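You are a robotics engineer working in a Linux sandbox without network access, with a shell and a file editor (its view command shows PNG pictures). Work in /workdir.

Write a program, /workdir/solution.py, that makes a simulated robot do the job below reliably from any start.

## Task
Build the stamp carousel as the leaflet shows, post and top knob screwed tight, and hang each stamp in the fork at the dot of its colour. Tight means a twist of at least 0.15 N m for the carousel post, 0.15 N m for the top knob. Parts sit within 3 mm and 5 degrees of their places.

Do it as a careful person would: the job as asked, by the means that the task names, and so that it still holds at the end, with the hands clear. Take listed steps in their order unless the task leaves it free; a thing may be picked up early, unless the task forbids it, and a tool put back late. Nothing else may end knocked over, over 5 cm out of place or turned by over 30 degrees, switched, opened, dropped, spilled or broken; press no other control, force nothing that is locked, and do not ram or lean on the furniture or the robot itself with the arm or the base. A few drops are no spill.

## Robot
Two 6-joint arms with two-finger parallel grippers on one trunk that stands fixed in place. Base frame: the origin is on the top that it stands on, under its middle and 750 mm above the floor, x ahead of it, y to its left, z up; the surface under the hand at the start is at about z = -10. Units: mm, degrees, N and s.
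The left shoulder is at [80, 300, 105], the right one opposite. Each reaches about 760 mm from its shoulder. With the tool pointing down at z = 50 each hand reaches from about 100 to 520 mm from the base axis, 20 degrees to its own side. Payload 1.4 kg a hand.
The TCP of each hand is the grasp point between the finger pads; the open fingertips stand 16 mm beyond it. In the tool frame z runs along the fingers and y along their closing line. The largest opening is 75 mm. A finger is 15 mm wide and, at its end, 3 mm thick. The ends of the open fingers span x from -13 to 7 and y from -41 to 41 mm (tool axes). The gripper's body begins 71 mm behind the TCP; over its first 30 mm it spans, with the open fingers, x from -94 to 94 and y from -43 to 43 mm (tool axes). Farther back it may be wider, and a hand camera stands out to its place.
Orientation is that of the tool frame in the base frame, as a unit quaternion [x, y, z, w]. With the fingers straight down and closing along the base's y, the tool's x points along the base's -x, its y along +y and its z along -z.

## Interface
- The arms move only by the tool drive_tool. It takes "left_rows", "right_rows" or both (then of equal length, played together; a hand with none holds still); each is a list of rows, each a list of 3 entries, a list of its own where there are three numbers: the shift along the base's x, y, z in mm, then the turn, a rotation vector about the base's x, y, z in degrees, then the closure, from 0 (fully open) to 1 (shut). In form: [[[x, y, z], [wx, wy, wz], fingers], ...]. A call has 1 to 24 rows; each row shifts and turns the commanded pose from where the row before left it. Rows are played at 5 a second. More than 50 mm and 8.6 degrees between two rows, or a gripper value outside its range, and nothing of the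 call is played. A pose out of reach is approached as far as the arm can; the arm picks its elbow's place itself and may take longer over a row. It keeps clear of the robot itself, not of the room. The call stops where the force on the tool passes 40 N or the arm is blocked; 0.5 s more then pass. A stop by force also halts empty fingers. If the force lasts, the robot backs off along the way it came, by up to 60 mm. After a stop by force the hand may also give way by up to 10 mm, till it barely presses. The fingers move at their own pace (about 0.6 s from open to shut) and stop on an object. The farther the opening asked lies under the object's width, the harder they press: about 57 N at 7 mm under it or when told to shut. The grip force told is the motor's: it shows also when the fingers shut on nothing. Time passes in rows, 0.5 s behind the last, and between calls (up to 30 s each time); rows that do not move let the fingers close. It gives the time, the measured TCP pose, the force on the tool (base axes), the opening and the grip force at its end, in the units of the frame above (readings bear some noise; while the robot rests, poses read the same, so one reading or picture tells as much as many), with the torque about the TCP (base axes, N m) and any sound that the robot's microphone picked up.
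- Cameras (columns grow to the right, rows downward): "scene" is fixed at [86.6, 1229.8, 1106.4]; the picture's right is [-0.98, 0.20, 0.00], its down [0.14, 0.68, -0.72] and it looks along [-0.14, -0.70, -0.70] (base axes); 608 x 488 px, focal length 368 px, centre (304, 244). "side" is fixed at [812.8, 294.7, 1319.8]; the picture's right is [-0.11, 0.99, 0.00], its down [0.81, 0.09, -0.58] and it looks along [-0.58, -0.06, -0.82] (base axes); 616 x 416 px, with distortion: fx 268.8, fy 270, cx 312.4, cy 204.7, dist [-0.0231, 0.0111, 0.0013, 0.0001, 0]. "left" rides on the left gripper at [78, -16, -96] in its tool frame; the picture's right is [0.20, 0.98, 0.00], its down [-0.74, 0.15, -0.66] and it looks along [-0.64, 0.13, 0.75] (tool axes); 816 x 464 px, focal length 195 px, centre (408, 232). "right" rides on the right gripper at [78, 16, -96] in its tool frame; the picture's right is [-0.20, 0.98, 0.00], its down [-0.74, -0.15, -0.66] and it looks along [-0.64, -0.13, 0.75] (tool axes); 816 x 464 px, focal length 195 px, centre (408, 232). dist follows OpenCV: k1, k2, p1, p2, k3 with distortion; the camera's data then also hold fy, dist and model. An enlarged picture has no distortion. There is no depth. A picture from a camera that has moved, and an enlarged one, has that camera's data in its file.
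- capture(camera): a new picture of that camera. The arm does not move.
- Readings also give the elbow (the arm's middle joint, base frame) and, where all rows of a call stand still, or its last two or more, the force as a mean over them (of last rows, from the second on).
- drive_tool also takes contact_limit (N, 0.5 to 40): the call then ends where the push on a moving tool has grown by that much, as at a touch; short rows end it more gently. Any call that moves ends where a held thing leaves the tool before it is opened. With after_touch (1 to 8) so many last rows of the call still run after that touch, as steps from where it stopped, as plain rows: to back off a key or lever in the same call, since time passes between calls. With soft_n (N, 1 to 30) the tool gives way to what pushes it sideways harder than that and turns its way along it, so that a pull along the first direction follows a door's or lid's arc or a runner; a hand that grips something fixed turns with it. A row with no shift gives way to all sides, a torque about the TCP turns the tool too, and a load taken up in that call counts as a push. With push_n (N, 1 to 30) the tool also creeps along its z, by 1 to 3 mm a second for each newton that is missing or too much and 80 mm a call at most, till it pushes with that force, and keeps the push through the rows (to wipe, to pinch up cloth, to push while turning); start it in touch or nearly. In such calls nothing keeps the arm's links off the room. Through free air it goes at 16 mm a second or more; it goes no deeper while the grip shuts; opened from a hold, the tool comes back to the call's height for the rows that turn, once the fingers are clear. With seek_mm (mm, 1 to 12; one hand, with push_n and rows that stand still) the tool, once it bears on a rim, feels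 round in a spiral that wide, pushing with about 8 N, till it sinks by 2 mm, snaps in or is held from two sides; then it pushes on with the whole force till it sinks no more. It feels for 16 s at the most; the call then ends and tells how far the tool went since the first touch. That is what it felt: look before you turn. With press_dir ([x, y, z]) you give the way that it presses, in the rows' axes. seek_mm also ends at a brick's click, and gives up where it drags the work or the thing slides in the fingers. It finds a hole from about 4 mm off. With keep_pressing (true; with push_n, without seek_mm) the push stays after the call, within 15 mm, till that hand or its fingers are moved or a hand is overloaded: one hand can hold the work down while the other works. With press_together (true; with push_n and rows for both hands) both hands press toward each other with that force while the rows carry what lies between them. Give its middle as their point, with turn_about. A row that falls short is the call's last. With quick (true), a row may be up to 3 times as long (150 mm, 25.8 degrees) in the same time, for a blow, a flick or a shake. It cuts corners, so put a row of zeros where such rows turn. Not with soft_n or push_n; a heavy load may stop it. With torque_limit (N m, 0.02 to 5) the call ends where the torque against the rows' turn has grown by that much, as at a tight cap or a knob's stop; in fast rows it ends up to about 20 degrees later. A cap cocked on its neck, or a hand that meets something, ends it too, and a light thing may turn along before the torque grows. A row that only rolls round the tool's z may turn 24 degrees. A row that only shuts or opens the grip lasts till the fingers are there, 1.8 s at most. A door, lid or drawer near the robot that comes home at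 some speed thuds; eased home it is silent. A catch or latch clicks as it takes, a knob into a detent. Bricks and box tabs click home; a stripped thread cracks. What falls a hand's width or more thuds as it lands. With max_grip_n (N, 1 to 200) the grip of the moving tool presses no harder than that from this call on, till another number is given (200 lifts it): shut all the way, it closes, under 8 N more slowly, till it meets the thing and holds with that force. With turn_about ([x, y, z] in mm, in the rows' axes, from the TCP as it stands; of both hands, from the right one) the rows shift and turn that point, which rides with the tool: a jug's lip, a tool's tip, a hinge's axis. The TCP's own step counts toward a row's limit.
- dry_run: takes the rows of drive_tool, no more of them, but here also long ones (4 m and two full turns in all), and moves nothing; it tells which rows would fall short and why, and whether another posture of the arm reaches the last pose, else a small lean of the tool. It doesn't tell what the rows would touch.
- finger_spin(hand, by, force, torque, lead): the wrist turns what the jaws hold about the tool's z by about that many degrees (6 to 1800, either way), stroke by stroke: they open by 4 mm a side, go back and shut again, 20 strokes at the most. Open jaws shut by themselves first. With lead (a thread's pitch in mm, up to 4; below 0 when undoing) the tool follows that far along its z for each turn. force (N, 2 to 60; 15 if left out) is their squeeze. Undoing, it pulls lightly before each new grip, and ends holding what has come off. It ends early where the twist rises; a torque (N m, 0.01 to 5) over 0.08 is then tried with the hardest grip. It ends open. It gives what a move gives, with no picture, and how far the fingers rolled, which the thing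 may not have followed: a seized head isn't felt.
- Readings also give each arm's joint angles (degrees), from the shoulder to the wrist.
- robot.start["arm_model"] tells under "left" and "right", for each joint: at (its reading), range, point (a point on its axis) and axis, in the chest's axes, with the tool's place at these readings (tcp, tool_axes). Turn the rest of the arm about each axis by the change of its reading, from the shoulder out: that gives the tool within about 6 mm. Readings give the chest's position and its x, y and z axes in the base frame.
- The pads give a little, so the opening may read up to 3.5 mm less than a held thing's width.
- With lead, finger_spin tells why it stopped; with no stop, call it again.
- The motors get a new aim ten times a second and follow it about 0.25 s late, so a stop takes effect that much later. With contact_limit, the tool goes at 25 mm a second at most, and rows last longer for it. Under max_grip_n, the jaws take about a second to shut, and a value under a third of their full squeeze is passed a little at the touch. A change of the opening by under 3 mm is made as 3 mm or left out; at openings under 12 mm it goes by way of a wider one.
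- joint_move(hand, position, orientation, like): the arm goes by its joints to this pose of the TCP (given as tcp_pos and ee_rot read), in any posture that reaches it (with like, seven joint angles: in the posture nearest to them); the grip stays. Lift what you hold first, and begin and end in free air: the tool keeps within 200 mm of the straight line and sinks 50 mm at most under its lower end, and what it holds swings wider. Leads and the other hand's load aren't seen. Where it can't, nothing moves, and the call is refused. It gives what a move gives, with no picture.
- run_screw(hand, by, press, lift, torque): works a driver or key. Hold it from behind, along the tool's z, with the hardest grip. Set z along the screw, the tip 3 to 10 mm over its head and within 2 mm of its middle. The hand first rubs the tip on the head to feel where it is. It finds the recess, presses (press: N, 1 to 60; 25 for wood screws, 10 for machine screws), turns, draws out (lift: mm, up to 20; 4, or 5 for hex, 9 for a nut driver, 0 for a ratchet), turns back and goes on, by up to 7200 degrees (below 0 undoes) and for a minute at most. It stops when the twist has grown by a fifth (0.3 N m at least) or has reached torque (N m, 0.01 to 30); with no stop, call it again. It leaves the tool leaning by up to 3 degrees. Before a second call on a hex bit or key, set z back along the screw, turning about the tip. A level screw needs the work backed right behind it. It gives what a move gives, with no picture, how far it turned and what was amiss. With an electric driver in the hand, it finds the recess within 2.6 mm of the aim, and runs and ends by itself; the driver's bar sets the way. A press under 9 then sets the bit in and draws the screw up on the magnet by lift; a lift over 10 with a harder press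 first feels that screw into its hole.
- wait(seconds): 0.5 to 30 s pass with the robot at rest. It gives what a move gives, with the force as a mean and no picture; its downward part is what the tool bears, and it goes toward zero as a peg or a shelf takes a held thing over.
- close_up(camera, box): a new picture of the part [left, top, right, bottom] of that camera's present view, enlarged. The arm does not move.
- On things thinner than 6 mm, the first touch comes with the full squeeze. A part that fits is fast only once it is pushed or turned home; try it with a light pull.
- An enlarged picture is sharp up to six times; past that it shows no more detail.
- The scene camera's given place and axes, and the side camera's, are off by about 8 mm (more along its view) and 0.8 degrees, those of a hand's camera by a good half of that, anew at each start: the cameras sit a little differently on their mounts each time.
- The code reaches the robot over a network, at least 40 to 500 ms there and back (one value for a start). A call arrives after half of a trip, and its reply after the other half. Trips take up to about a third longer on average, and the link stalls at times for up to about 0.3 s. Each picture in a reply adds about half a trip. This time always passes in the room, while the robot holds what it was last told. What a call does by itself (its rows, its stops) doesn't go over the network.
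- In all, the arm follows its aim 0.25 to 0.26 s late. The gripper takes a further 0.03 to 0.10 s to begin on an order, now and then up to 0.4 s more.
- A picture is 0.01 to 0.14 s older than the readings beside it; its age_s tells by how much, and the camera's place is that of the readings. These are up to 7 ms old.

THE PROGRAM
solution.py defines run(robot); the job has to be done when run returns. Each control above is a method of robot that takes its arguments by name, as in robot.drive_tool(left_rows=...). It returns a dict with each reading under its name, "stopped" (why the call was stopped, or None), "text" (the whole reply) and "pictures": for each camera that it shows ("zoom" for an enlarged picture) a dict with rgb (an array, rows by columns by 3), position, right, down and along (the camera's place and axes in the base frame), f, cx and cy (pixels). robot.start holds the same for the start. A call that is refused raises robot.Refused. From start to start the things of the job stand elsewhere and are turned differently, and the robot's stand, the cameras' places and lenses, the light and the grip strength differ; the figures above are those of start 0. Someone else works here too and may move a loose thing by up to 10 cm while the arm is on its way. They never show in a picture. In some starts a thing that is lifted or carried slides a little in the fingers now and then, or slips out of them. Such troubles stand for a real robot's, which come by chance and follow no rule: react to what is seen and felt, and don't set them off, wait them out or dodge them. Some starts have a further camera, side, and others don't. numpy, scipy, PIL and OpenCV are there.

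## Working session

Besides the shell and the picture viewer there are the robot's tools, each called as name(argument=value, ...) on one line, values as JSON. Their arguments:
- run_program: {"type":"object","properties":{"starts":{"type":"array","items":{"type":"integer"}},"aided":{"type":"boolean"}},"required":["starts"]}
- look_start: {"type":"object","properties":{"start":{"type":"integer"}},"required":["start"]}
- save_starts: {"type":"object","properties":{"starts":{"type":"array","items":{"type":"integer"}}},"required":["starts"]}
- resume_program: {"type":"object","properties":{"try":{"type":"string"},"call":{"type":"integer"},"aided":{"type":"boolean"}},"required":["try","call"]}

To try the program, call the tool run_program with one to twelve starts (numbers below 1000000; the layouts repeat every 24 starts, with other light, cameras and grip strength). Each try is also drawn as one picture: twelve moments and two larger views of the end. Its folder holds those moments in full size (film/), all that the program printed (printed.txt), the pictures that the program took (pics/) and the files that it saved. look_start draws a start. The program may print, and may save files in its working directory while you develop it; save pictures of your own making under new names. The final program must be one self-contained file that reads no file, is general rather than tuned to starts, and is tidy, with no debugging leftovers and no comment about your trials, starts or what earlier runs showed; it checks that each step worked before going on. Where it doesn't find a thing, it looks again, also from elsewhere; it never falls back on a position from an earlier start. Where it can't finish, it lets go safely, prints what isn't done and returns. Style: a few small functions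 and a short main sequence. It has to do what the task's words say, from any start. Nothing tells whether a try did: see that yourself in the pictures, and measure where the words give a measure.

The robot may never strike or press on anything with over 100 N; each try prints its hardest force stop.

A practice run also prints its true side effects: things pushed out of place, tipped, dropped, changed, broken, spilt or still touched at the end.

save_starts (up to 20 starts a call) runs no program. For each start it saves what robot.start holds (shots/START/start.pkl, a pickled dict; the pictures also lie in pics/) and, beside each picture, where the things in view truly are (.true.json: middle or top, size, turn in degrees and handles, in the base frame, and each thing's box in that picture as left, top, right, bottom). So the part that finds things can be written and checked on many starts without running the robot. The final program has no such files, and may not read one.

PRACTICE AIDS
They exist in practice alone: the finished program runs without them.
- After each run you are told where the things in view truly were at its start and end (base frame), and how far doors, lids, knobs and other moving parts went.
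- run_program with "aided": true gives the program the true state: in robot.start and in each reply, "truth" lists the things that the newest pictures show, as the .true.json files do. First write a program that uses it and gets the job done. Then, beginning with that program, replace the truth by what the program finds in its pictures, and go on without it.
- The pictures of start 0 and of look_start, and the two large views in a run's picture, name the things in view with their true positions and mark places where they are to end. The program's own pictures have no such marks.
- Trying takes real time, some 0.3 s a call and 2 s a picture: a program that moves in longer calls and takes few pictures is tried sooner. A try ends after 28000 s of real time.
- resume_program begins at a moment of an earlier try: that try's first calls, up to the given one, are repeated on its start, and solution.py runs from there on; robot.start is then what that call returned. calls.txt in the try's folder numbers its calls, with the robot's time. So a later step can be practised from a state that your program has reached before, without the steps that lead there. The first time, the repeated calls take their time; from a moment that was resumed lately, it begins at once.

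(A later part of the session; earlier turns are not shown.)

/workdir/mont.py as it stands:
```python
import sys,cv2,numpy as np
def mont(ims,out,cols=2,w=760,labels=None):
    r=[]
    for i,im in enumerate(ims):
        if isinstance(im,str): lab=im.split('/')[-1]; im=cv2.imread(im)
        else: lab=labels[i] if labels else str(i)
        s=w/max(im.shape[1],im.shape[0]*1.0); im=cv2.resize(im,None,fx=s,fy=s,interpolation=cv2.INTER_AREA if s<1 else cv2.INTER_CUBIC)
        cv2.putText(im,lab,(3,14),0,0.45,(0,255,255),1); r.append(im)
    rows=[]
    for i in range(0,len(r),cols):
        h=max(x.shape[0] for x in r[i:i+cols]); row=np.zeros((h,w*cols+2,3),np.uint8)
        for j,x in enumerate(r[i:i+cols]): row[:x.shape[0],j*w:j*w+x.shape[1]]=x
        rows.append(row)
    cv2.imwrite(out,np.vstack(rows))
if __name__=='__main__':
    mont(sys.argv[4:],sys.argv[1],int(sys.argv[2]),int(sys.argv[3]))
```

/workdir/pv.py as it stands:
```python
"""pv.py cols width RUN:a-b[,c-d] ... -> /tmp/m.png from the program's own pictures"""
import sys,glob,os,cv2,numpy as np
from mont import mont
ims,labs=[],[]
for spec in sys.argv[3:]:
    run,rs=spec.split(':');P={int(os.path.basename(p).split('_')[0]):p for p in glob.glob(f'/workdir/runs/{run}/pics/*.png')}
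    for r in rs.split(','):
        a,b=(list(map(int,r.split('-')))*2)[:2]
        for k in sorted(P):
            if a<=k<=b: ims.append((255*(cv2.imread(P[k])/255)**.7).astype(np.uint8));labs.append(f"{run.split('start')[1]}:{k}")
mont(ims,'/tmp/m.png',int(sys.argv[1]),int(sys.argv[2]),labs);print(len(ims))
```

run_program(starts=[330,331,332,333,334,335,336,337,338,339,340,341])

```text
start 330: the program ran to its end; ended at 1768 s after 673 calls; force stops 0; side effects: none; picture: runs/046_start330/film.png
truly, at the start (base frame, mm): carousel foot middle [398.0, 145.0, 9.0], turned -131.0 degrees; brass collar middle [422.0, 338.0, 8.0], turned -135.0 degrees; red urgent stamp middle [218.0, -42.0, 33.0], turned -135.0 degrees; blue copy stamp middle [229.0, 54.0, 33.0], turned -135.0 degrees; green paid stamp middle [228.0, -125.0, 30.0], turned 25.0 degrees; yellow draft stamp middle [279.0, 113.0, 25.0], turned -132.0 degrees; purple filed stamp middle [175.0, 0.0, 33.0], turned -135.0 degrees; white sent stamp middle [396.0, -9.0, 25.0], turned -65.0 degrees; orange void stamp middle [80.0, 27.0, 30.0], turned -116.0 degrees; black checked stamp middle [344.0, 51.0, 25.0], turned 140.0 degrees; stamp wheel middle [584.0, 315.0, 12.0], turned -135.0 degrees; nylon spacer middle [560.0, 463.0, 7.0], turned -63.0 degrees; carousel post middle [568.0, 178.0, 53.0], turned -135.0 degrees; top knob middle [410.0, 546.0, 7.0], turned -3.0 degrees; carousel parts board middle [553.0, 320.0, 4.0], turned -135.0 degrees; stamp board middle [224.0, 6.0, -1.0], turned -135.0 degrees
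truly, at the end (base frame, mm): carousel foot middle [398.0, 145.0, 9.0], turned -131.0 degrees; brass collar middle [398.0, 145.0, 68.0], turned -163.0 degrees; red urgent stamp middle [386.0, 214.0, 66.0], turned -171.0 degrees; blue copy stamp middle [342.0, 185.0, 66.0], turned -126.0 degrees; green paid stamp middle [331.0, 134.0, 66.0], turned -79.0 degrees; yellow draft stamp middle [358.0, 89.0, 66.0], turned -35.0 degrees; purple filed stamp middle [408.0, 78.0, 66.0], turned 10.0 degrees; white sent stamp middle [452.0, 106.0, 66.0], turned 55.0 degrees; orange void stamp middle [464.0, 157.0, 66.0], turned 99.0 degrees; black checked stamp middle [436.0, 201.0, 66.0], turned 144.0 degrees; stamp wheel middle [397.0, 146.0, 83.0], turned -170.0 degrees; nylon spacer middle [398.0, 145.0, 98.0], turned -112.0 degrees; carousel post middle [398.0, 145.0, 62.0], turned -150.0 degrees; top knob middle [398.0, 145.0, 116.0], turned -63.0 degrees; carousel parts board middle [553.0, 320.0, 4.0], turned -135.0 degrees; stamp board middle [224.0, 6.0, -1.0], turned -135.0 degrees
truly, parts that move: desktop drawer slides from 0 (shut) to 200 (open) mm: 200 at the start, 200 to 200 on the way, 200 at the end
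The post is tightened with 0.29 N m.
The knob is tightened with 0.43 N m.
The carousel is built and all stamps hang.

start 331: the program ran to its end; ended at 2110 s after 780 calls; force stops 0; side effects: none; picture: runs/046_start331/film.png
truly, at the start (base frame, mm): carousel foot middle [255.0, -125.0, 12.0], turned 123.0 degrees; brass collar middle [162.0, 61.0, 11.0], turned -92.0 degrees; red urgent stamp middle [319.0, -400.0, 28.0], turned 4.0 degrees; blue copy stamp middle [263.0, -287.0, 36.0], turned -27.0 degrees; green paid stamp middle [364.0, -348.0, 36.0], turned -85.0 degrees; yellow draft stamp middle [178.0, -287.0, 36.0], turned -85.0 degrees; purple filed stamp middle [244.0, -358.0, 36.0], turned -85.0 degrees; white sent stamp middle [381.0, -245.0, 36.0], turned 77.0 degrees; orange void stamp middle [204.0, -447.0, 9.0], turned -161.0 degrees; black checked stamp middle [322.0, -253.0, 36.0], turned 21.0 degrees; stamp wheel middle [296.0, 155.0, 15.0], turned -92.0 degrees; nylon spacer middle [157.0, 149.0, 11.0], turned -39.0 degrees; carousel post middle [379.0, 44.0, 57.0], turned -92.0 degrees; top knob middle [147.0, 228.0, 18.0], turned 127.0 degrees; stamp board middle [271.0, -317.0, 2.0], turned -85.0 degrees; carousel parts board middle [270.0, 137.0, 7.0], turned -92.0 degrees
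truly, at the end (base frame, mm): carousel foot middle [255.0, -126.0, 12.0], turned 123.0 degrees; red urgent stamp middle [199.0, -90.0, 69.0], turned -123.0 degrees; blue copy stamp middle [188.0, -140.0, 69.0], turned -78.0 degrees; green paid stamp middle [218.0, -184.0, 69.0], turned -32.0 degrees; yellow draft stamp middle [270.0, -192.0, 69.0], turned 13.0 degrees; purple filed stamp middle [312.0, -162.0, 69.0], turned 58.0 degrees; white sent stamp middle [321.0, -111.0, 69.0], turned 103.0 degrees; orange void stamp middle [292.0, -69.0, 69.0], turned 147.0 degrees; black checked stamp middle [241.0, -60.0, 69.0], turned -167.0 degrees; stamp wheel middle [255.0, -126.0, 87.0], turned -123.0 degrees; nylon spacer middle [255.0, -126.0, 101.0], turned -97.0 degrees; carousel post middle [255.0, -126.0, 65.0], turned -91.0 degrees; top knob middle [255.0, -126.0, 119.0], turned 56.0 degrees; stamp board middle [271.0, -317.0, 2.0], turned -85.0 degrees; carousel parts board middle [270.0, 137.0, 7.0], turned -92.0 degrees; carousel leaflet middle [533.0, -72.0, 131.0], turned -93.0 degrees
The post is tightened with 0.28 N m.
Setback with the knob: the knob is not where it was
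The knob is tightened with 0.52 N m.
The carousel is built and all stamps hang.

start 332: the program ran to its end; ended at 4631 s after 1809 calls; force stops 0; side effects: none; picture: runs/046_start332/film.png
truly, at the start (base frame, mm): carousel foot middle [304.0, 177.0, 11.0], turned 140.0 degrees; brass collar middle [384.0, 295.0, 11.0], turned 73.0 degrees; red urgent stamp middle [163.0, -37.0, 35.0], turned -10.0 degrees; blue copy stamp middle [182.0, 78.0, 35.0], turned -137.0 degrees; green paid stamp middle [207.0, -62.0, 35.0], turned -137.0 degrees; yellow draft stamp middle [141.0, 122.0, 35.0], turned -137.0 degrees; purple filed stamp middle [85.0, -45.0, 8.0], turned -21.0 degrees; white sent stamp middle [298.0, 24.0, 33.0], turned -172.0 degrees; orange void stamp middle [-46.0, 160.0, 27.0], turned -24.0 degrees; black checked stamp middle [250.0, 117.0, 14.0], turned -12.0 degrees; stamp wheel middle [536.0, 307.0, 15.0], turned -136.0 degrees; nylon spacer middle [457.0, 509.0, 2.0], turned -118.0 degrees; carousel post middle [518.0, 170.0, 56.0], turned -136.0 degrees; top knob middle [503.0, 447.0, 18.0], turned -127.0 degrees; carousel parts board middle [505.0, 313.0, 7.0], turned -136.0 degrees; carousel leaflet middle [531.0, -29.0, 130.0], turned -139.0 degrees
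truly, at the end (base frame, mm): carousel foot middle [304.0, 177.0, 11.0], turned 140.0 degrees; red urgent stamp middle [289.0, 243.0, 68.0], turned -168.0 degrees; blue copy stamp middle [247.0, 214.0, 68.0], turned -122.0 degrees; green paid stamp middle [238.0, 162.0, 68.0], turned -78.0 degrees; yellow draft stamp middle [268.0, 119.0, 68.0], turned -31.0 degrees; purple filed stamp middle [320.0, 112.0, 68.0], turned 15.0 degrees; white sent stamp middle [363.0, 142.0, 68.0], turned 59.0 degrees; orange void stamp middle [370.0, 193.0, 68.0], turned 103.0 degrees; stamp wheel middle [305.0, 177.0, 86.0], turned -167.0 degrees; nylon spacer middle [305.0, 177.0, 100.0], turned 178.0 degrees; carousel post middle [304.0, 177.0, 64.0], turned -152.0 degrees; top knob middle [304.0, 177.0, 118.0], turned -172.0 degrees; carousel parts board middle [505.0, 313.0, 7.0], turned -136.0 degrees; carousel leaflet middle [531.0, -29.0, 130.0], turned -139.0 degrees; stamp board middle [174.0, 30.0, 1.0], turned -137.0 degrees
The post is tightened with 0.30 N m.
Setback with the wheel: the hand is blocked
The knob is tightened with 0.43 N m.
Setback with the black stamp: cannot find the black stamp
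Setback with the black stamp: cannot find the black stamp
Setback with the black stamp: cannot find the black stamp
Setback with the black stamp: cannot find the black stamp
Setback with the black stamp: cannot find the black stamp
Setback with the black stamp: cannot find the black stamp
Setback with the black stamp: cannot find the black stamp
Setback with the black stamp: cannot find the black stamp
Setback with the black stamp: cannot find the black stamp
Setback with the black stamp: cannot find the black stamp
Not done: black stamp

start 333: the program ran to its end; ended at 2296 s after 849 calls; force stops 0; side effects: none; picture: runs/046_start333/film.png
truly, at the start (base frame, mm): carousel foot middle [383.0, 155.0, 5.0], turned -128.0 degrees; brass collar middle [426.0, 265.0, -4.0], turned 16.0 degrees; red urgent stamp middle [197.0, -118.0, 2.0], turned 157.0 degrees; blue copy stamp middle [325.0, 60.0, 21.0], turned -140.0 degrees; green paid stamp middle [263.0, -121.0, 29.0], turned -147.0 degrees; yellow draft stamp middle [222.0, 43.0, 29.0], turned -51.0 degrees; purple filed stamp middle [196.0, -9.0, 29.0], turned -137.0 degrees; white sent stamp middle [397.0, 7.0, 21.0], turned 163.0 degrees; orange void stamp middle [156.0, 36.0, 29.0], turned -137.0 degrees; black checked stamp middle [293.0, -1.0, 29.0], turned -137.0 degrees; stamp wheel middle [617.0, 288.0, 8.0], turned -137.0 degrees; nylon spacer middle [481.0, 487.0, -5.0], turned -33.0 degrees; carousel post middle [596.0, 152.0, 49.0], turned -137.0 degrees; top knob middle [598.0, 452.0, 11.0], turned 130.0 degrees; carousel parts board middle [587.0, 295.0, 0.0], turned -137.0 degrees; stamp board middle [244.0, -5.0, -5.0], turned -137.0 degrees
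truly, at the end (base frame, mm): carousel foot middle [382.0, 154.0, 5.0], turned -129.0 degrees; red urgent stamp middle [365.0, 221.0, 62.0], turned -168.0 degrees; blue copy stamp middle [322.0, 190.0, 62.0], turned -120.0 degrees; green paid stamp middle [316.0, 137.0, 62.0], turned -76.0 degrees; yellow draft stamp middle [347.0, 96.0, 62.0], turned -31.0 degrees; purple filed stamp middle [398.0, 89.0, 62.0], turned 13.0 degrees; white sent stamp middle [440.0, 120.0, 62.0], turned 59.0 degrees; orange void stamp middle [447.0, 172.0, 62.0], turned 104.0 degrees; black checked stamp middle [417.0, 213.0, 62.0], turned 149.0 degrees; stamp wheel middle [382.0, 154.0, 79.0], turned -166.0 degrees; nylon spacer middle [382.0, 154.0, 93.0], turned -80.0 degrees; carousel post middle [382.0, 154.0, 57.0], turned -153.0 degrees; top knob middle [382.0, 154.0, 112.0], turned 78.0 degrees; stamp board middle [244.0, -5.0, -5.0], turned -137.0 degrees; carousel parts board middle [587.0, 296.0, 0.0], turned -137.0 degrees; carousel leaflet middle [608.0, -51.0, 123.0], turned -138.0 degrees
The post is tightened with 0.26 N m.
The knob is tightened with 0.70 N m.
Setback with the green stamp: stopped in row 5 (left hand): the held thing left the tool; the commanded pose is now the measured one
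Setback with the black stamp: stopped in row 6 (left hand): the held thing left the tool; the commanded pose is now the measured one
The carousel is built and all stamps hang.

start 334: the program ran to its end; ended at 1549 s after 767 calls; force stops 0; side effects: none; picture: runs/046_start334/film.png
truly, at the start (base frame, mm): carousel foot middle [425.0, 148.0, 6.0], turned 130.0 degrees; brass collar middle [490.0, 236.0, 3.0], turned -115.0 degrees; red urgent stamp middle [232.0, -39.0, 30.0], turned -139.0 degrees; blue copy stamp middle [303.0, 123.0, 22.0], turned 40.0 degrees; green paid stamp middle [223.0, -146.0, 3.0], turned -33.0 degrees; yellow draft stamp middle [220.0, 83.0, 30.0], turned 23.0 degrees; purple filed stamp middle [173.0, -21.0, 30.0], turned 62.0 degrees; white sent stamp middle [317.0, -28.0, 30.0], turned 172.0 degrees; orange void stamp middle [55.0, 120.0, 22.0], turned -34.0 degrees; black checked stamp middle [346.0, 68.0, 22.0], turned -176.0 degrees; stamp wheel middle [631.0, 286.0, 9.0], turned -139.0 degrees; nylon spacer middle [491.0, 496.0, -3.0], turned 64.0 degrees; carousel post middle [605.0, 150.0, 51.0], turned -139.0 degrees; top knob middle [548.0, 380.0, 12.0], turned 133.0 degrees; carousel parts board middle [600.0, 294.0, 1.0], turned -139.0 degrees; stamp board middle [241.0, 9.0, -4.0], turned -139.0 degrees
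truly, at the end (base frame, mm): carousel foot middle [426.0, 148.0, 6.0], turned 130.0 degrees; brass collar middle [485.0, 230.0, -3.0], turned -113.0 degrees; red urgent stamp middle [232.0, -39.0, 30.0], turned -139.0 degrees; blue copy stamp middle [303.0, 123.0, 22.0], turned 40.0 degrees; green paid stamp middle [223.0, -146.0, 3.0], turned -33.0 degrees; yellow draft stamp middle [220.0, 83.0, 30.0], turned 23.0 degrees; purple filed stamp middle [173.0, -21.0, 30.0], turned 62.0 degrees; white sent stamp middle [317.0, -28.0, 30.0], turned 172.0 degrees; orange void stamp middle [55.0, 120.0, 22.0], turned -34.0 degrees; black checked stamp middle [346.0, 68.0, 22.0], turned -176.0 degrees; stamp wheel middle [631.0, 286.0, 9.0], turned -139.0 degrees; nylon spacer middle [491.0, 496.0, -3.0], turned 64.0 degrees; carousel post middle [426.0, 148.0, 59.0], turned -46.0 degrees; top knob middle [548.0, 380.0, 12.0], turned 133.0 degrees; stamp board middle [241.0, 9.0, -4.0], turned -139.0 degrees; carousel leaflet middle [578.0, -69.0, 124.0], turned -137.0 degrees
Setback with the post: the post has slipped
The post is tightened with 0.27 N m.
Setback with the collar: missed the collar
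Setback with the collar: missed the collar
Setback with the collar: missed the collar
Setback with the collar: the wheel is not where it was
Setback with the collar: the wheel is not where it was
Setback with the collar: missed the collar
Setback with the collar: missed the collar
Setback with the collar: missed the collar
Setback with the collar: missed the collar
Setback with the collar: the collar is not where it was
Not done: collar, wheel, spacer, knob, yellow stamp, green stamp, blue stamp, red stamp, black stamp, orange stamp, white stamp, purple stamp

start 335: the program ran to its end; ended at 2308 s after 851 calls; force stops 0; side effects: none; picture: runs/046_start335/film.png
truly, at the start (base frame, mm): carousel foot middle [324.0, -96.0, 7.0], turned -92.0 degrees; brass collar middle [289.0, 11.0, 6.0], turned -27.0 degrees; red urgent stamp middle [385.0, -404.0, 31.0], turned -177.0 degrees; blue copy stamp middle [333.0, -309.0, 31.0], turned -88.0 degrees; green paid stamp middle [455.0, -382.0, 31.0], turned -88.0 degrees; yellow draft stamp middle [273.0, -311.0, 31.0], turned -88.0 degrees; purple filed stamp middle [335.0, -385.0, 31.0], turned -88.0 degrees; white sent stamp middle [453.0, -306.0, 31.0], turned -88.0 degrees; orange void stamp middle [232.0, -458.0, 5.0], turned 131.0 degrees; black checked stamp middle [341.0, -216.0, 23.0], turned 168.0 degrees; stamp wheel middle [342.0, 135.0, 10.0], turned -84.0 degrees; nylon spacer middle [166.0, 204.0, 2.0], turned -65.0 degrees; carousel post middle [438.0, 37.0, 52.0], turned -84.0 degrees; top knob middle [48.0, 126.0, 5.0], turned -82.0 degrees; stamp board middle [364.0, -346.0, -3.0], turned -88.0 degrees; carousel parts board middle [318.0, 115.0, 2.0], turned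 -84.0 degrees
truly, at the end (base frame, mm): carousel foot middle [323.0, -96.0, 7.0], turned -92.0 degrees; red urgent stamp middle [257.0, -80.0, 64.0], turned -104.0 degrees; blue copy stamp middle [265.0, -131.0, 64.0], turned -58.0 degrees; green paid stamp middle [307.0, -163.0, 64.0], turned -12.0 degrees; yellow draft stamp middle [358.0, -153.0, 64.0], turned 32.0 degrees; purple filed stamp middle [390.0, -110.0, 64.0], turned 77.0 degrees; white sent stamp middle [381.0, -59.0, 64.0], turned 121.0 degrees; orange void stamp middle [338.0, -30.0, 64.0], turned 166.0 degrees; black checked stamp middle [287.0, -38.0, 64.0], turned -149.0 degrees; stamp wheel middle [323.0, -95.0, 81.0], turned -103.0 degrees; nylon spacer middle [323.0, -96.0, 96.0], turned 145.0 degrees; carousel post middle [323.0, -96.0, 60.0], turned -99.0 degrees; top knob middle [323.0, -96.0, 114.0], turned -8.0 degrees; stamp board middle [364.0, -346.0, -3.0], turned -88.0 degrees; carousel parts board middle [318.0, 114.0, 2.0], turned -84.0 degrees; carousel leaflet middle [609.0, -105.0, 125.0], turned -86.0 degrees
truly, parts that move: desktop drawer slides from 0 (shut) to 200 (open) mm: 200 at the start, 200 to 200 on the way, 200 at the end
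The post is tightened with 0.28 N m.
Setback with the knob: missed the knob
The knob is tightened with 0.76 N m.
The carousel is built and all stamps hang.

start 336: the program ran to its end; ended at 2134 s after 683 calls; force stops 0; side effects: none; picture: runs/046_start336/film.png
truly, at the start (base frame, mm): carousel foot middle [300.0, 230.0, 14.0], turned -134.0 degrees; brass collar middle [396.0, 276.0, 5.0], turned 67.0 degrees; red urgent stamp middle [132.0, -27.0, 35.0], turned -108.0 degrees; blue copy stamp middle [209.0, 176.0, 30.0], turned 16.0 degrees; green paid stamp middle [147.0, -95.0, 11.0], turned 121.0 degrees; yellow draft stamp middle [145.0, 152.0, 38.0], turned -140.0 degrees; purple filed stamp middle [126.0, 57.0, 38.0], turned -140.0 degrees; white sent stamp middle [284.0, 25.0, 38.0], turned -124.0 degrees; orange void stamp middle [73.0, 77.0, 38.0], turned -80.0 degrees; black checked stamp middle [280.0, 99.0, 30.0], turned -71.0 degrees; stamp wheel middle [558.0, 337.0, 17.0], turned -140.0 degrees; nylon spacer middle [423.0, 578.0, 5.0], turned -167.0 degrees; carousel post middle [517.0, 150.0, 8.0], turned 77.0 degrees; top knob middle [455.0, 474.0, 12.0], turned 128.0 degrees; carousel parts board middle [527.0, 346.0, 9.0], turned -140.0 degrees; carousel leaflet middle [522.0, -26.0, 132.0], turned -140.0 degrees
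truly, at the end (base frame, mm): carousel foot middle [299.0, 231.0, 14.0], turned -135.0 degrees; brass collar middle [299.0, 231.0, 73.0], turned 49.0 degrees; red urgent stamp middle [297.0, 299.0, 71.0], turned -179.0 degrees; blue copy stamp middle [249.0, 278.0, 71.0], turned -134.0 degrees; green paid stamp middle [229.0, 228.0, 71.0], turned -89.0 degrees; yellow draft stamp middle [252.0, 181.0, 71.0], turned -43.0 degrees; purple filed stamp middle [300.0, 162.0, 71.0], turned 3.0 degrees; white sent stamp middle [348.0, 184.0, 71.0], turned 48.0 degrees; orange void stamp middle [366.0, 232.0, 71.0], turned 91.0 degrees; black checked stamp middle [345.0, 278.0, 71.0], turned 137.0 degrees; stamp wheel middle [299.0, 230.0, 88.0], turned -179.0 degrees; nylon spacer middle [299.0, 230.0, 103.0], turned 140.0 degrees; carousel post middle [299.0, 231.0, 67.0], turned 58.0 degrees; top knob middle [299.0, 231.0, 121.0], turned 98.0 degrees; carousel parts board middle [527.0, 346.0, 9.0], turned -140.0 degrees; carousel leaflet middle [522.0, -26.0, 132.0], turned -140.0 degrees
The post is tightened with 0.33 N m.
The knob is tightened with 0.60 N m.
The carousel is built and all stamps hang.

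start 337: the program ran to its end; ended at 2077 s after 734 calls; force stops 0; side effects: none; picture: runs/046_start337/film.png
truly, at the start (base frame, mm): carousel foot middle [357.0, -140.0, 9.0], turned -115.0 degrees; brass collar middle [341.0, 1.0, 8.0], turned -71.0 degrees; red urgent stamp middle [336.0, -393.0, 33.0], turned -90.0 degrees; blue copy stamp middle [325.0, -250.0, 25.0], turned -171.0 degrees; green paid stamp middle [396.0, -393.0, 33.0], turned -90.0 degrees; yellow draft stamp middle [216.0, -316.0, 33.0], turned -90.0 degrees; purple filed stamp middle [276.0, -393.0, 33.0], turned -90.0 degrees; white sent stamp middle [410.0, -262.0, 25.0], turned -18.0 degrees; orange void stamp middle [226.0, -454.0, 25.0], turned -13.0 degrees; black checked stamp middle [347.0, -342.0, 33.0], turned 19.0 degrees; stamp wheel middle [344.0, 118.0, 12.0], turned -90.0 degrees; nylon spacer middle [70.0, 120.0, -1.0], turned -112.0 degrees; carousel post middle [470.0, 61.0, 7.0], turned -21.0 degrees; top knob middle [122.0, 187.0, 7.0], turned -3.0 degrees; stamp board middle [306.0, -355.0, -1.0], turned -90.0 degrees; carousel parts board middle [318.0, 100.0, 4.0], turned -90.0 degrees
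truly, at the end (base frame, mm): carousel foot middle [357.0, -140.0, 9.0], turned -116.0 degrees; brass collar middle [357.0, -140.0, 68.0], turned -83.0 degrees; red urgent stamp middle [301.0, -102.0, 66.0], turned -125.0 degrees; blue copy stamp middle [289.0, -153.0, 66.0], turned -78.0 degrees; green paid stamp middle [318.0, -198.0, 66.0], turned -33.0 degrees; yellow draft stamp middle [370.0, -209.0, 66.0], turned 11.0 degrees; purple filed stamp middle [413.0, -179.0, 66.0], turned 56.0 degrees; white sent stamp middle [424.0, -128.0, 66.0], turned 103.0 degrees; orange void stamp middle [394.0, -85.0, 66.0], turned 147.0 degrees; black checked stamp middle [344.0, -74.0, 66.0], turned -170.0 degrees; stamp wheel middle [357.0, -141.0, 83.0], turned -124.0 degrees; nylon spacer middle [357.0, -140.0, 98.0], turned 172.0 degrees; carousel post middle [357.0, -140.0, 62.0], turned 52.0 degrees; top knob middle [357.0, -140.0, 116.0], turned -123.0 degrees; stamp board middle [306.0, -355.0, -1.0], turned -90.0 degrees; carousel parts board middle [318.0, 100.0, 4.0], turned -90.0 degrees
The post is tightened with 0.33 N m.
The knob is tightened with 0.79 N m.
The carousel is built and all stamps hang.

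start 338: the program ran to its end; ended at 1317 s after 656 calls; force stops 0; side effects: none; picture: runs/046_start338/film.png
truly, at the start (base frame, mm): carousel foot middle [467.0, -69.0, 13.0], turned -15.0 degrees; brass collar middle [577.0, -69.0, 5.0], turned -20.0 degrees; red urgent stamp middle [239.0, -63.0, 37.0], turned -176.0 degrees; blue copy stamp middle [310.0, -7.0, 37.0], turned 158.0 degrees; green paid stamp middle [243.0, -123.0, 37.0], turned -176.0 degrees; yellow draft stamp middle [307.0, 62.0, 37.0], turned -176.0 degrees; purple filed stamp middle [165.0, -47.0, 12.0], turned -44.0 degrees; white sent stamp middle [319.0, -118.0, 37.0], turned -176.0 degrees; orange void stamp middle [183.0, 165.0, 29.0], turned 119.0 degrees; black checked stamp middle [315.0, -58.0, 37.0], turned -176.0 degrees; stamp wheel middle [749.0, -35.0, 17.0], turned -176.0 degrees; nylon spacer middle [734.0, 262.0, 4.0], turned 176.0 degrees; carousel post middle [611.0, -167.0, 8.0], turned -110.0 degrees; top knob middle [832.0, 172.0, 12.0], turned -25.0 degrees; carousel leaflet middle [529.0, -304.0, 132.0], turned -177.0 degrees; stamp board middle [275.0, -30.0, 3.0], turned -176.0 degrees
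truly, at the end (base frame, mm): carousel foot middle [467.0, -69.0, 13.0], turned -15.0 degrees; brass collar middle [577.0, -69.0, 5.0], turned -20.0 degrees; red urgent stamp middle [239.0, -63.0, 37.0], turned -176.0 degrees; blue copy stamp middle [310.0, -7.0, 37.0], turned 158.0 degrees; green paid stamp middle [243.0, -123.0, 37.0], turned -176.0 degrees; yellow draft stamp middle [307.0, 62.0, 37.0], turned -176.0 degrees; purple filed stamp middle [165.0, -47.0, 12.0], turned -44.0 degrees; white sent stamp middle [319.0, -118.0, 37.0], turned -176.0 degrees; orange void stamp middle [183.0, 165.0, 29.0], turned 119.0 degrees; black checked stamp middle [315.0, -58.0, 37.0], turned -176.0 degrees; stamp wheel middle [749.0, -35.0, 17.0], turned -176.0 degrees; nylon spacer middle [734.0, 262.0, 4.0], turned 176.0 degrees; carousel post middle [611.0, -167.0, 8.0], turned -110.0 degrees; top knob middle [832.0, 172.0, 12.0], turned -25.0 degrees; carousel leaflet middle [529.0, -304.0, 132.0], turned -177.0 degrees; stamp board middle [275.0, -30.0, 3.0], turned -176.0 degrees
Setback with the post: no grasp within reach
Setback with the post: no grasp within reach
Setback with the post: no grasp within reach
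Setback with the post: no grasp within reach
Setback with the post: no grasp within reach
Setback with the post: no grasp within reach
Setback with the post: no grasp within reach
Setback with the post: no grasp within reach
Setback with the post: no grasp within reach
Setback with the post: no grasp within reach
Not done: post, collar, wheel, spacer, knob, yellow stamp, green stamp, blue stamp, red stamp, black stamp, orange stamp, white stamp, purple stamp

start 339: the program ran to its end; ended at 2028 s after 801 calls; force stops 0; side effects: none; picture: runs/046_start339/film.png
truly, at the start (base frame, mm): carousel foot middle [395.0, 155.0, 5.0], turned 43.0 degrees; brass collar middle [455.0, 247.0, -4.0], turned -110.0 degrees; red urgent stamp middle [237.0, -94.0, 29.0], turned -125.0 degrees; blue copy stamp middle [284.0, 76.0, 26.0], turned -156.0 degrees; green paid stamp middle [285.0, -130.0, 29.0], turned -107.0 degrees; yellow draft stamp middle [209.0, 71.0, 29.0], turned -132.0 degrees; purple filed stamp middle [166.0, -61.0, 26.0], turned -164.0 degrees; white sent stamp middle [330.0, -64.0, 29.0], turned -55.0 degrees; orange void stamp middle [131.0, 54.0, 26.0], turned -21.0 degrees; black checked stamp middle [290.0, 13.0, 29.0], turned 57.0 degrees; stamp wheel middle [624.0, 292.0, 8.0], turned -134.0 degrees; nylon spacer middle [447.0, 499.0, -4.0], turned -162.0 degrees; carousel post middle [611.0, 154.0, 50.0], turned -134.0 degrees; top knob middle [403.0, 554.0, 3.0], turned -179.0 degrees; carousel parts board middle [593.0, 297.0, 0.0], turned -134.0 degrees; stamp board middle [251.0, -17.0, -5.0], turned -132.0 degrees
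truly, at the end (base frame, mm): carousel foot middle [395.0, 155.0, 5.0], turned 43.0 degrees; red urgent stamp middle [412.0, 220.0, 62.0], turned 165.0 degrees; blue copy stamp middle [361.0, 213.0, 62.0], turned -150.0 degrees; green paid stamp middle [328.0, 174.0, 62.0], turned -105.0 degrees; yellow draft stamp middle [337.0, 121.0, 62.0], turned -58.0 degrees; purple filed stamp middle [377.0, 89.0, 62.0], turned -17.0 degrees; white sent stamp middle [428.0, 96.0, 62.0], turned 30.0 degrees; orange void stamp middle [460.0, 138.0, 62.0], turned 73.0 degrees; black checked stamp middle [453.0, 189.0, 62.0], turned 120.0 degrees; stamp wheel middle [395.0, 155.0, 80.0], turned 165.0 degrees; nylon spacer middle [395.0, 155.0, 94.0], turned 141.0 degrees; top knob middle [395.0, 155.0, 112.0], turned 120.0 degrees; stamp board middle [251.0, -17.0, -5.0], turned -132.0 degrees; carousel parts board middle [593.0, 297.0, 0.0], turned -134.0 degrees; carousel leaflet middle [604.0, -57.0, 124.0], turned -134.0 degrees; network board middle [411.0, -295.0, -265.0], turned -134.0 degrees
The post is tightened with 0.21 N m.
Setback with the collar: the collar is not where it was
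The knob is tightened with 0.41 N m.
Setback with the purple stamp: the purple stamp does not sit right
The carousel is built and all stamps hang.

start 340: the simulator could not run this start; take another

start 341: the program ran to its end; ended at 1886 s after 734 calls; force stops 0; side effects: none; picture: runs/046_start341/film.png
truly, at the start (base frame, mm): carousel foot middle [328.0, -19.0, 5.0], turned -91.0 degrees; brass collar middle [271.0, 74.0, -4.0], turned -122.0 degrees; red urgent stamp middle [372.0, -273.0, 29.0], turned -87.0 degrees; blue copy stamp middle [267.0, -125.0, 21.0], turned -114.0 degrees; green paid stamp middle [445.0, -301.0, 29.0], turned 67.0 degrees; yellow draft stamp middle [249.0, -202.0, 29.0], turned -87.0 degrees; purple filed stamp middle [320.0, -310.0, 29.0], turned 174.0 degrees; white sent stamp middle [408.0, -122.0, 21.0], turned -66.0 degrees; orange void stamp middle [144.0, -344.0, 21.0], turned -152.0 degrees; black checked stamp middle [329.0, -126.0, 21.0], turned 22.0 degrees; stamp wheel middle [355.0, 238.0, 8.0], turned -87.0 degrees; nylon spacer middle [208.0, 222.0, 4.0], turned -30.0 degrees; carousel post middle [446.0, 134.0, 50.0], turned -87.0 degrees; top knob middle [231.0, 276.0, 11.0], turned 74.0 degrees; stamp board middle [341.0, -236.0, -5.0], turned -87.0 degrees; carousel parts board middle [330.0, 219.0, 0.0], turned -87.0 degrees
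truly, at the end (base frame, mm): carousel foot middle [328.0, -19.0, 5.0], turned -91.0 degrees; brass collar middle [328.0, -19.0, 64.0], turned -138.0 degrees; red urgent stamp middle [271.0, 18.0, 62.0], turned -123.0 degrees; blue copy stamp middle [261.0, -34.0, 62.0], turned -76.0 degrees; green paid stamp middle [291.0, -76.0, 62.0], turned -33.0 degrees; yellow draft stamp middle [341.0, -86.0, 62.0], turned 11.0 degrees; purple filed stamp middle [384.0, -56.0, 62.0], turned 58.0 degrees; white sent stamp middle [393.0, -6.0, 62.0], turned 105.0 degrees; orange void stamp middle [364.0, 37.0, 62.0], turned 147.0 degrees; black checked stamp middle [313.0, 46.0, 62.0], turned -168.0 degrees; stamp wheel middle [328.0, -20.0, 79.0], turned -123.0 degrees; nylon spacer middle [328.0, -19.0, 94.0], turned 5.0 degrees; carousel post middle [328.0, -19.0, 58.0], turned -104.0 degrees; top knob middle [328.0, -19.0, 112.0], turned -2.0 degrees; stamp board middle [341.0, -236.0, -5.0], turned -87.0 degrees; carousel parts board middle [330.0, 219.0, 0.0], turned -87.0 degrees
truly, parts that move: desktop drawer slides from 0 (shut) to 200 (open) mm: 200 at the start, 200 to 200 on the way, 200 at the end
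The post is tightened with 0.33 N m.
The knob is tightened with 0.43 N m.
The carousel is built and all stamps hang.
```

```bash
cd /workdir
ls runs/046_start334/pics | grep png | sort -n | awk -F_ '$1>150 && $1<480' | sed 's/_zoom.png/z/; s/_left.png/L/; s/_right.png/R/' | tr '\n' ' '
```

```text
152z 154z 155z 157z 158z 161z 162z 164L 166L 168L 170L 173L 175L 177L 179L 181L 184L 186L 188L 190L 192L 195L 197L 199L 201z 203z 206z 214z 216z 218z 219z 222z 229z 316z 317z 319z 333L 335z 337L 339z 341z 342z 345z 346z 348z 349z 351L 353L 355L 357L 359L 361L 363L 365L 367L 370L 372L 374L 376L 378L 380L 382L 384L 386z 388z 392z 404L 406z 408L 410z 412z 413z 416z 417z 419z 420z 422L 424L 426L 428L 430L 432L 434L 436L 438L 441L 443L 445L 447L 449L 451L 453L 455L 457z 459z 461z 474L 476z 
```

```bash
cd /workdir && python3 pv.py 4 400 046_start334:319,386,388,392,457,459,461,476
```

```text
8
```

View /tmp/m.png

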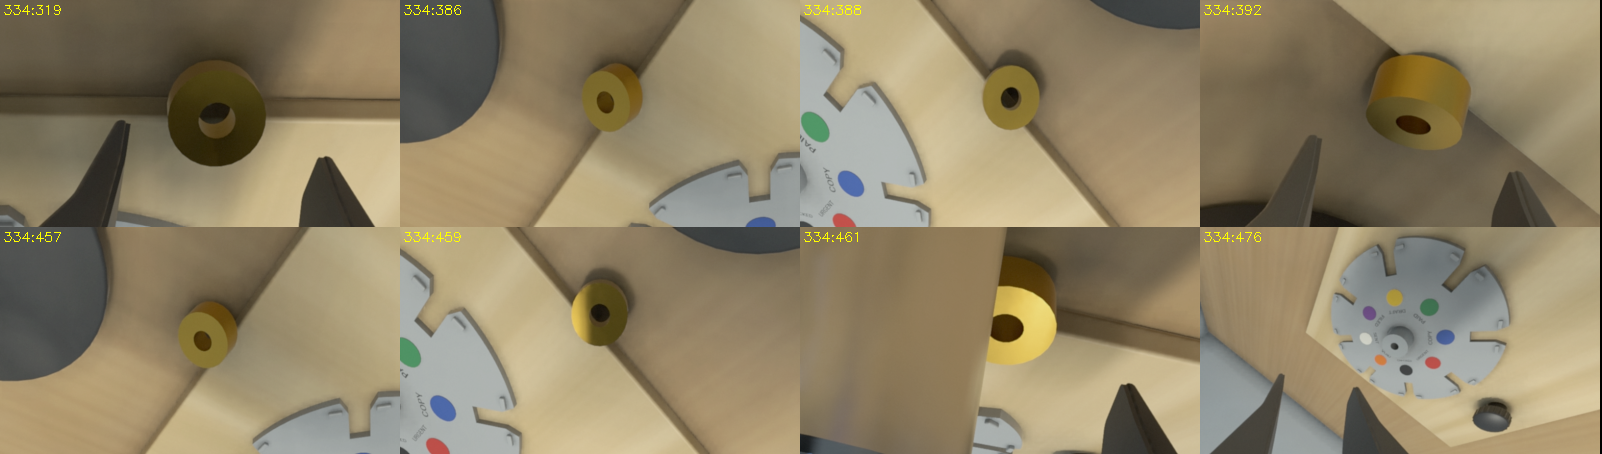

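```bash
cd /workdir && ls runs/046_start332/pics | grep png | sort -n | awk -F_ '$1>30 && $1<480' | sed 's/_zoom.png/z/; s/_left.png/L/; s/_right.png/R/' | tr '\n' ' '; python3 pv.py 3 540 046_start332:11,14,18
```

```text
031z 033L 034z 037z 039z 042z 044z 047z 049z 052z 054z 057z 059z 062z 064z 067z 069z 072z 074z 078z 080z 083z 085z 088z 090z 093z 095z 098z 100z 102z 105z 107z 110z 112z 114z 117z 119z 121z 131z 133z 137z 138z 141z 149z 223z 224z 227z 233z 235z 239z 240z 243z 255z 256z 268L 270z 273L 275z 277z 279L 281L 283L 285L 287L 289L 291L 294L 296L 298L 300L 302L 304L 306L 308L 310L 313L 315z 317z 319z 321z 323z 326z 328z 330z 332z 334z 336z 338z 341z 343z 345z 347z 350z 352z 360z 362z 364z 377z 379z 385z 388z 391z 392z 395z 406z 407z 409z 416z 418z 420z 421z 424z 442z 1
```

View /tmp/m.png

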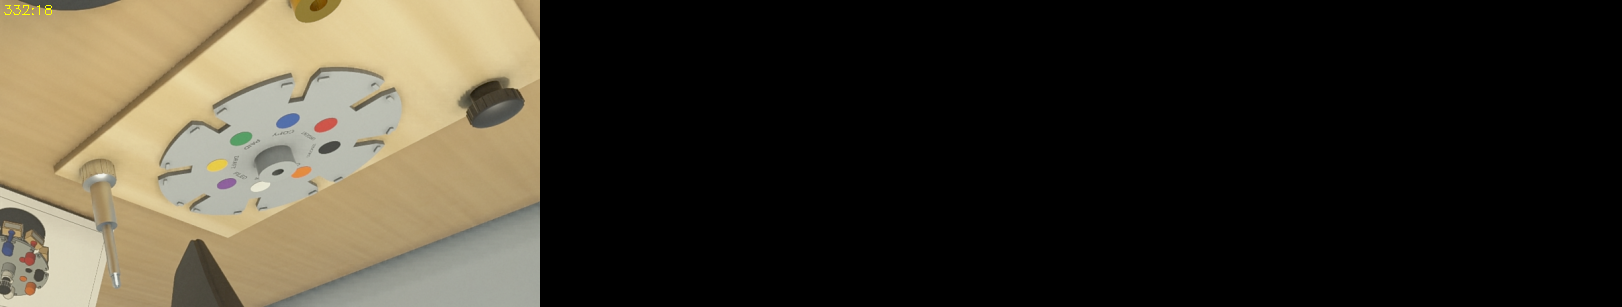

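```bash
cd /workdir; ls; md5sum solution.py; wc -l src/*.py
```

```text
__pycache__
dev
ed.py
l.sh
lay.py
lg.sh
lint.py
mk.sh
mont.py
pics
plan.py
pv.py
r.sh
runs
shots
solution.py
solution_035_clean.py
solution_037_clean.py
solution_046_clean.py
src
src_bak22
src_bak25
src_bak28
src_bak31
src_bak34
src_bak35
src_bak37
src_bak43
src_bak46
start0
v.sh
23aeaa55256d6bf31b82aba157d2a105  solution.py
  121 src/10_geom.py
   56 src/15_kin.py
  161 src/20_arm.py
  205 src/25_parts.py
  194 src/30_view.py
  107 src/35_calib.py
  232 src/40_plan.py
   82 src/50_survey.py
  135 src/55_find.py
  233 src/60_skills.py
  170 src/70_build.py
  143 src/80_main.py
 1839 total
```

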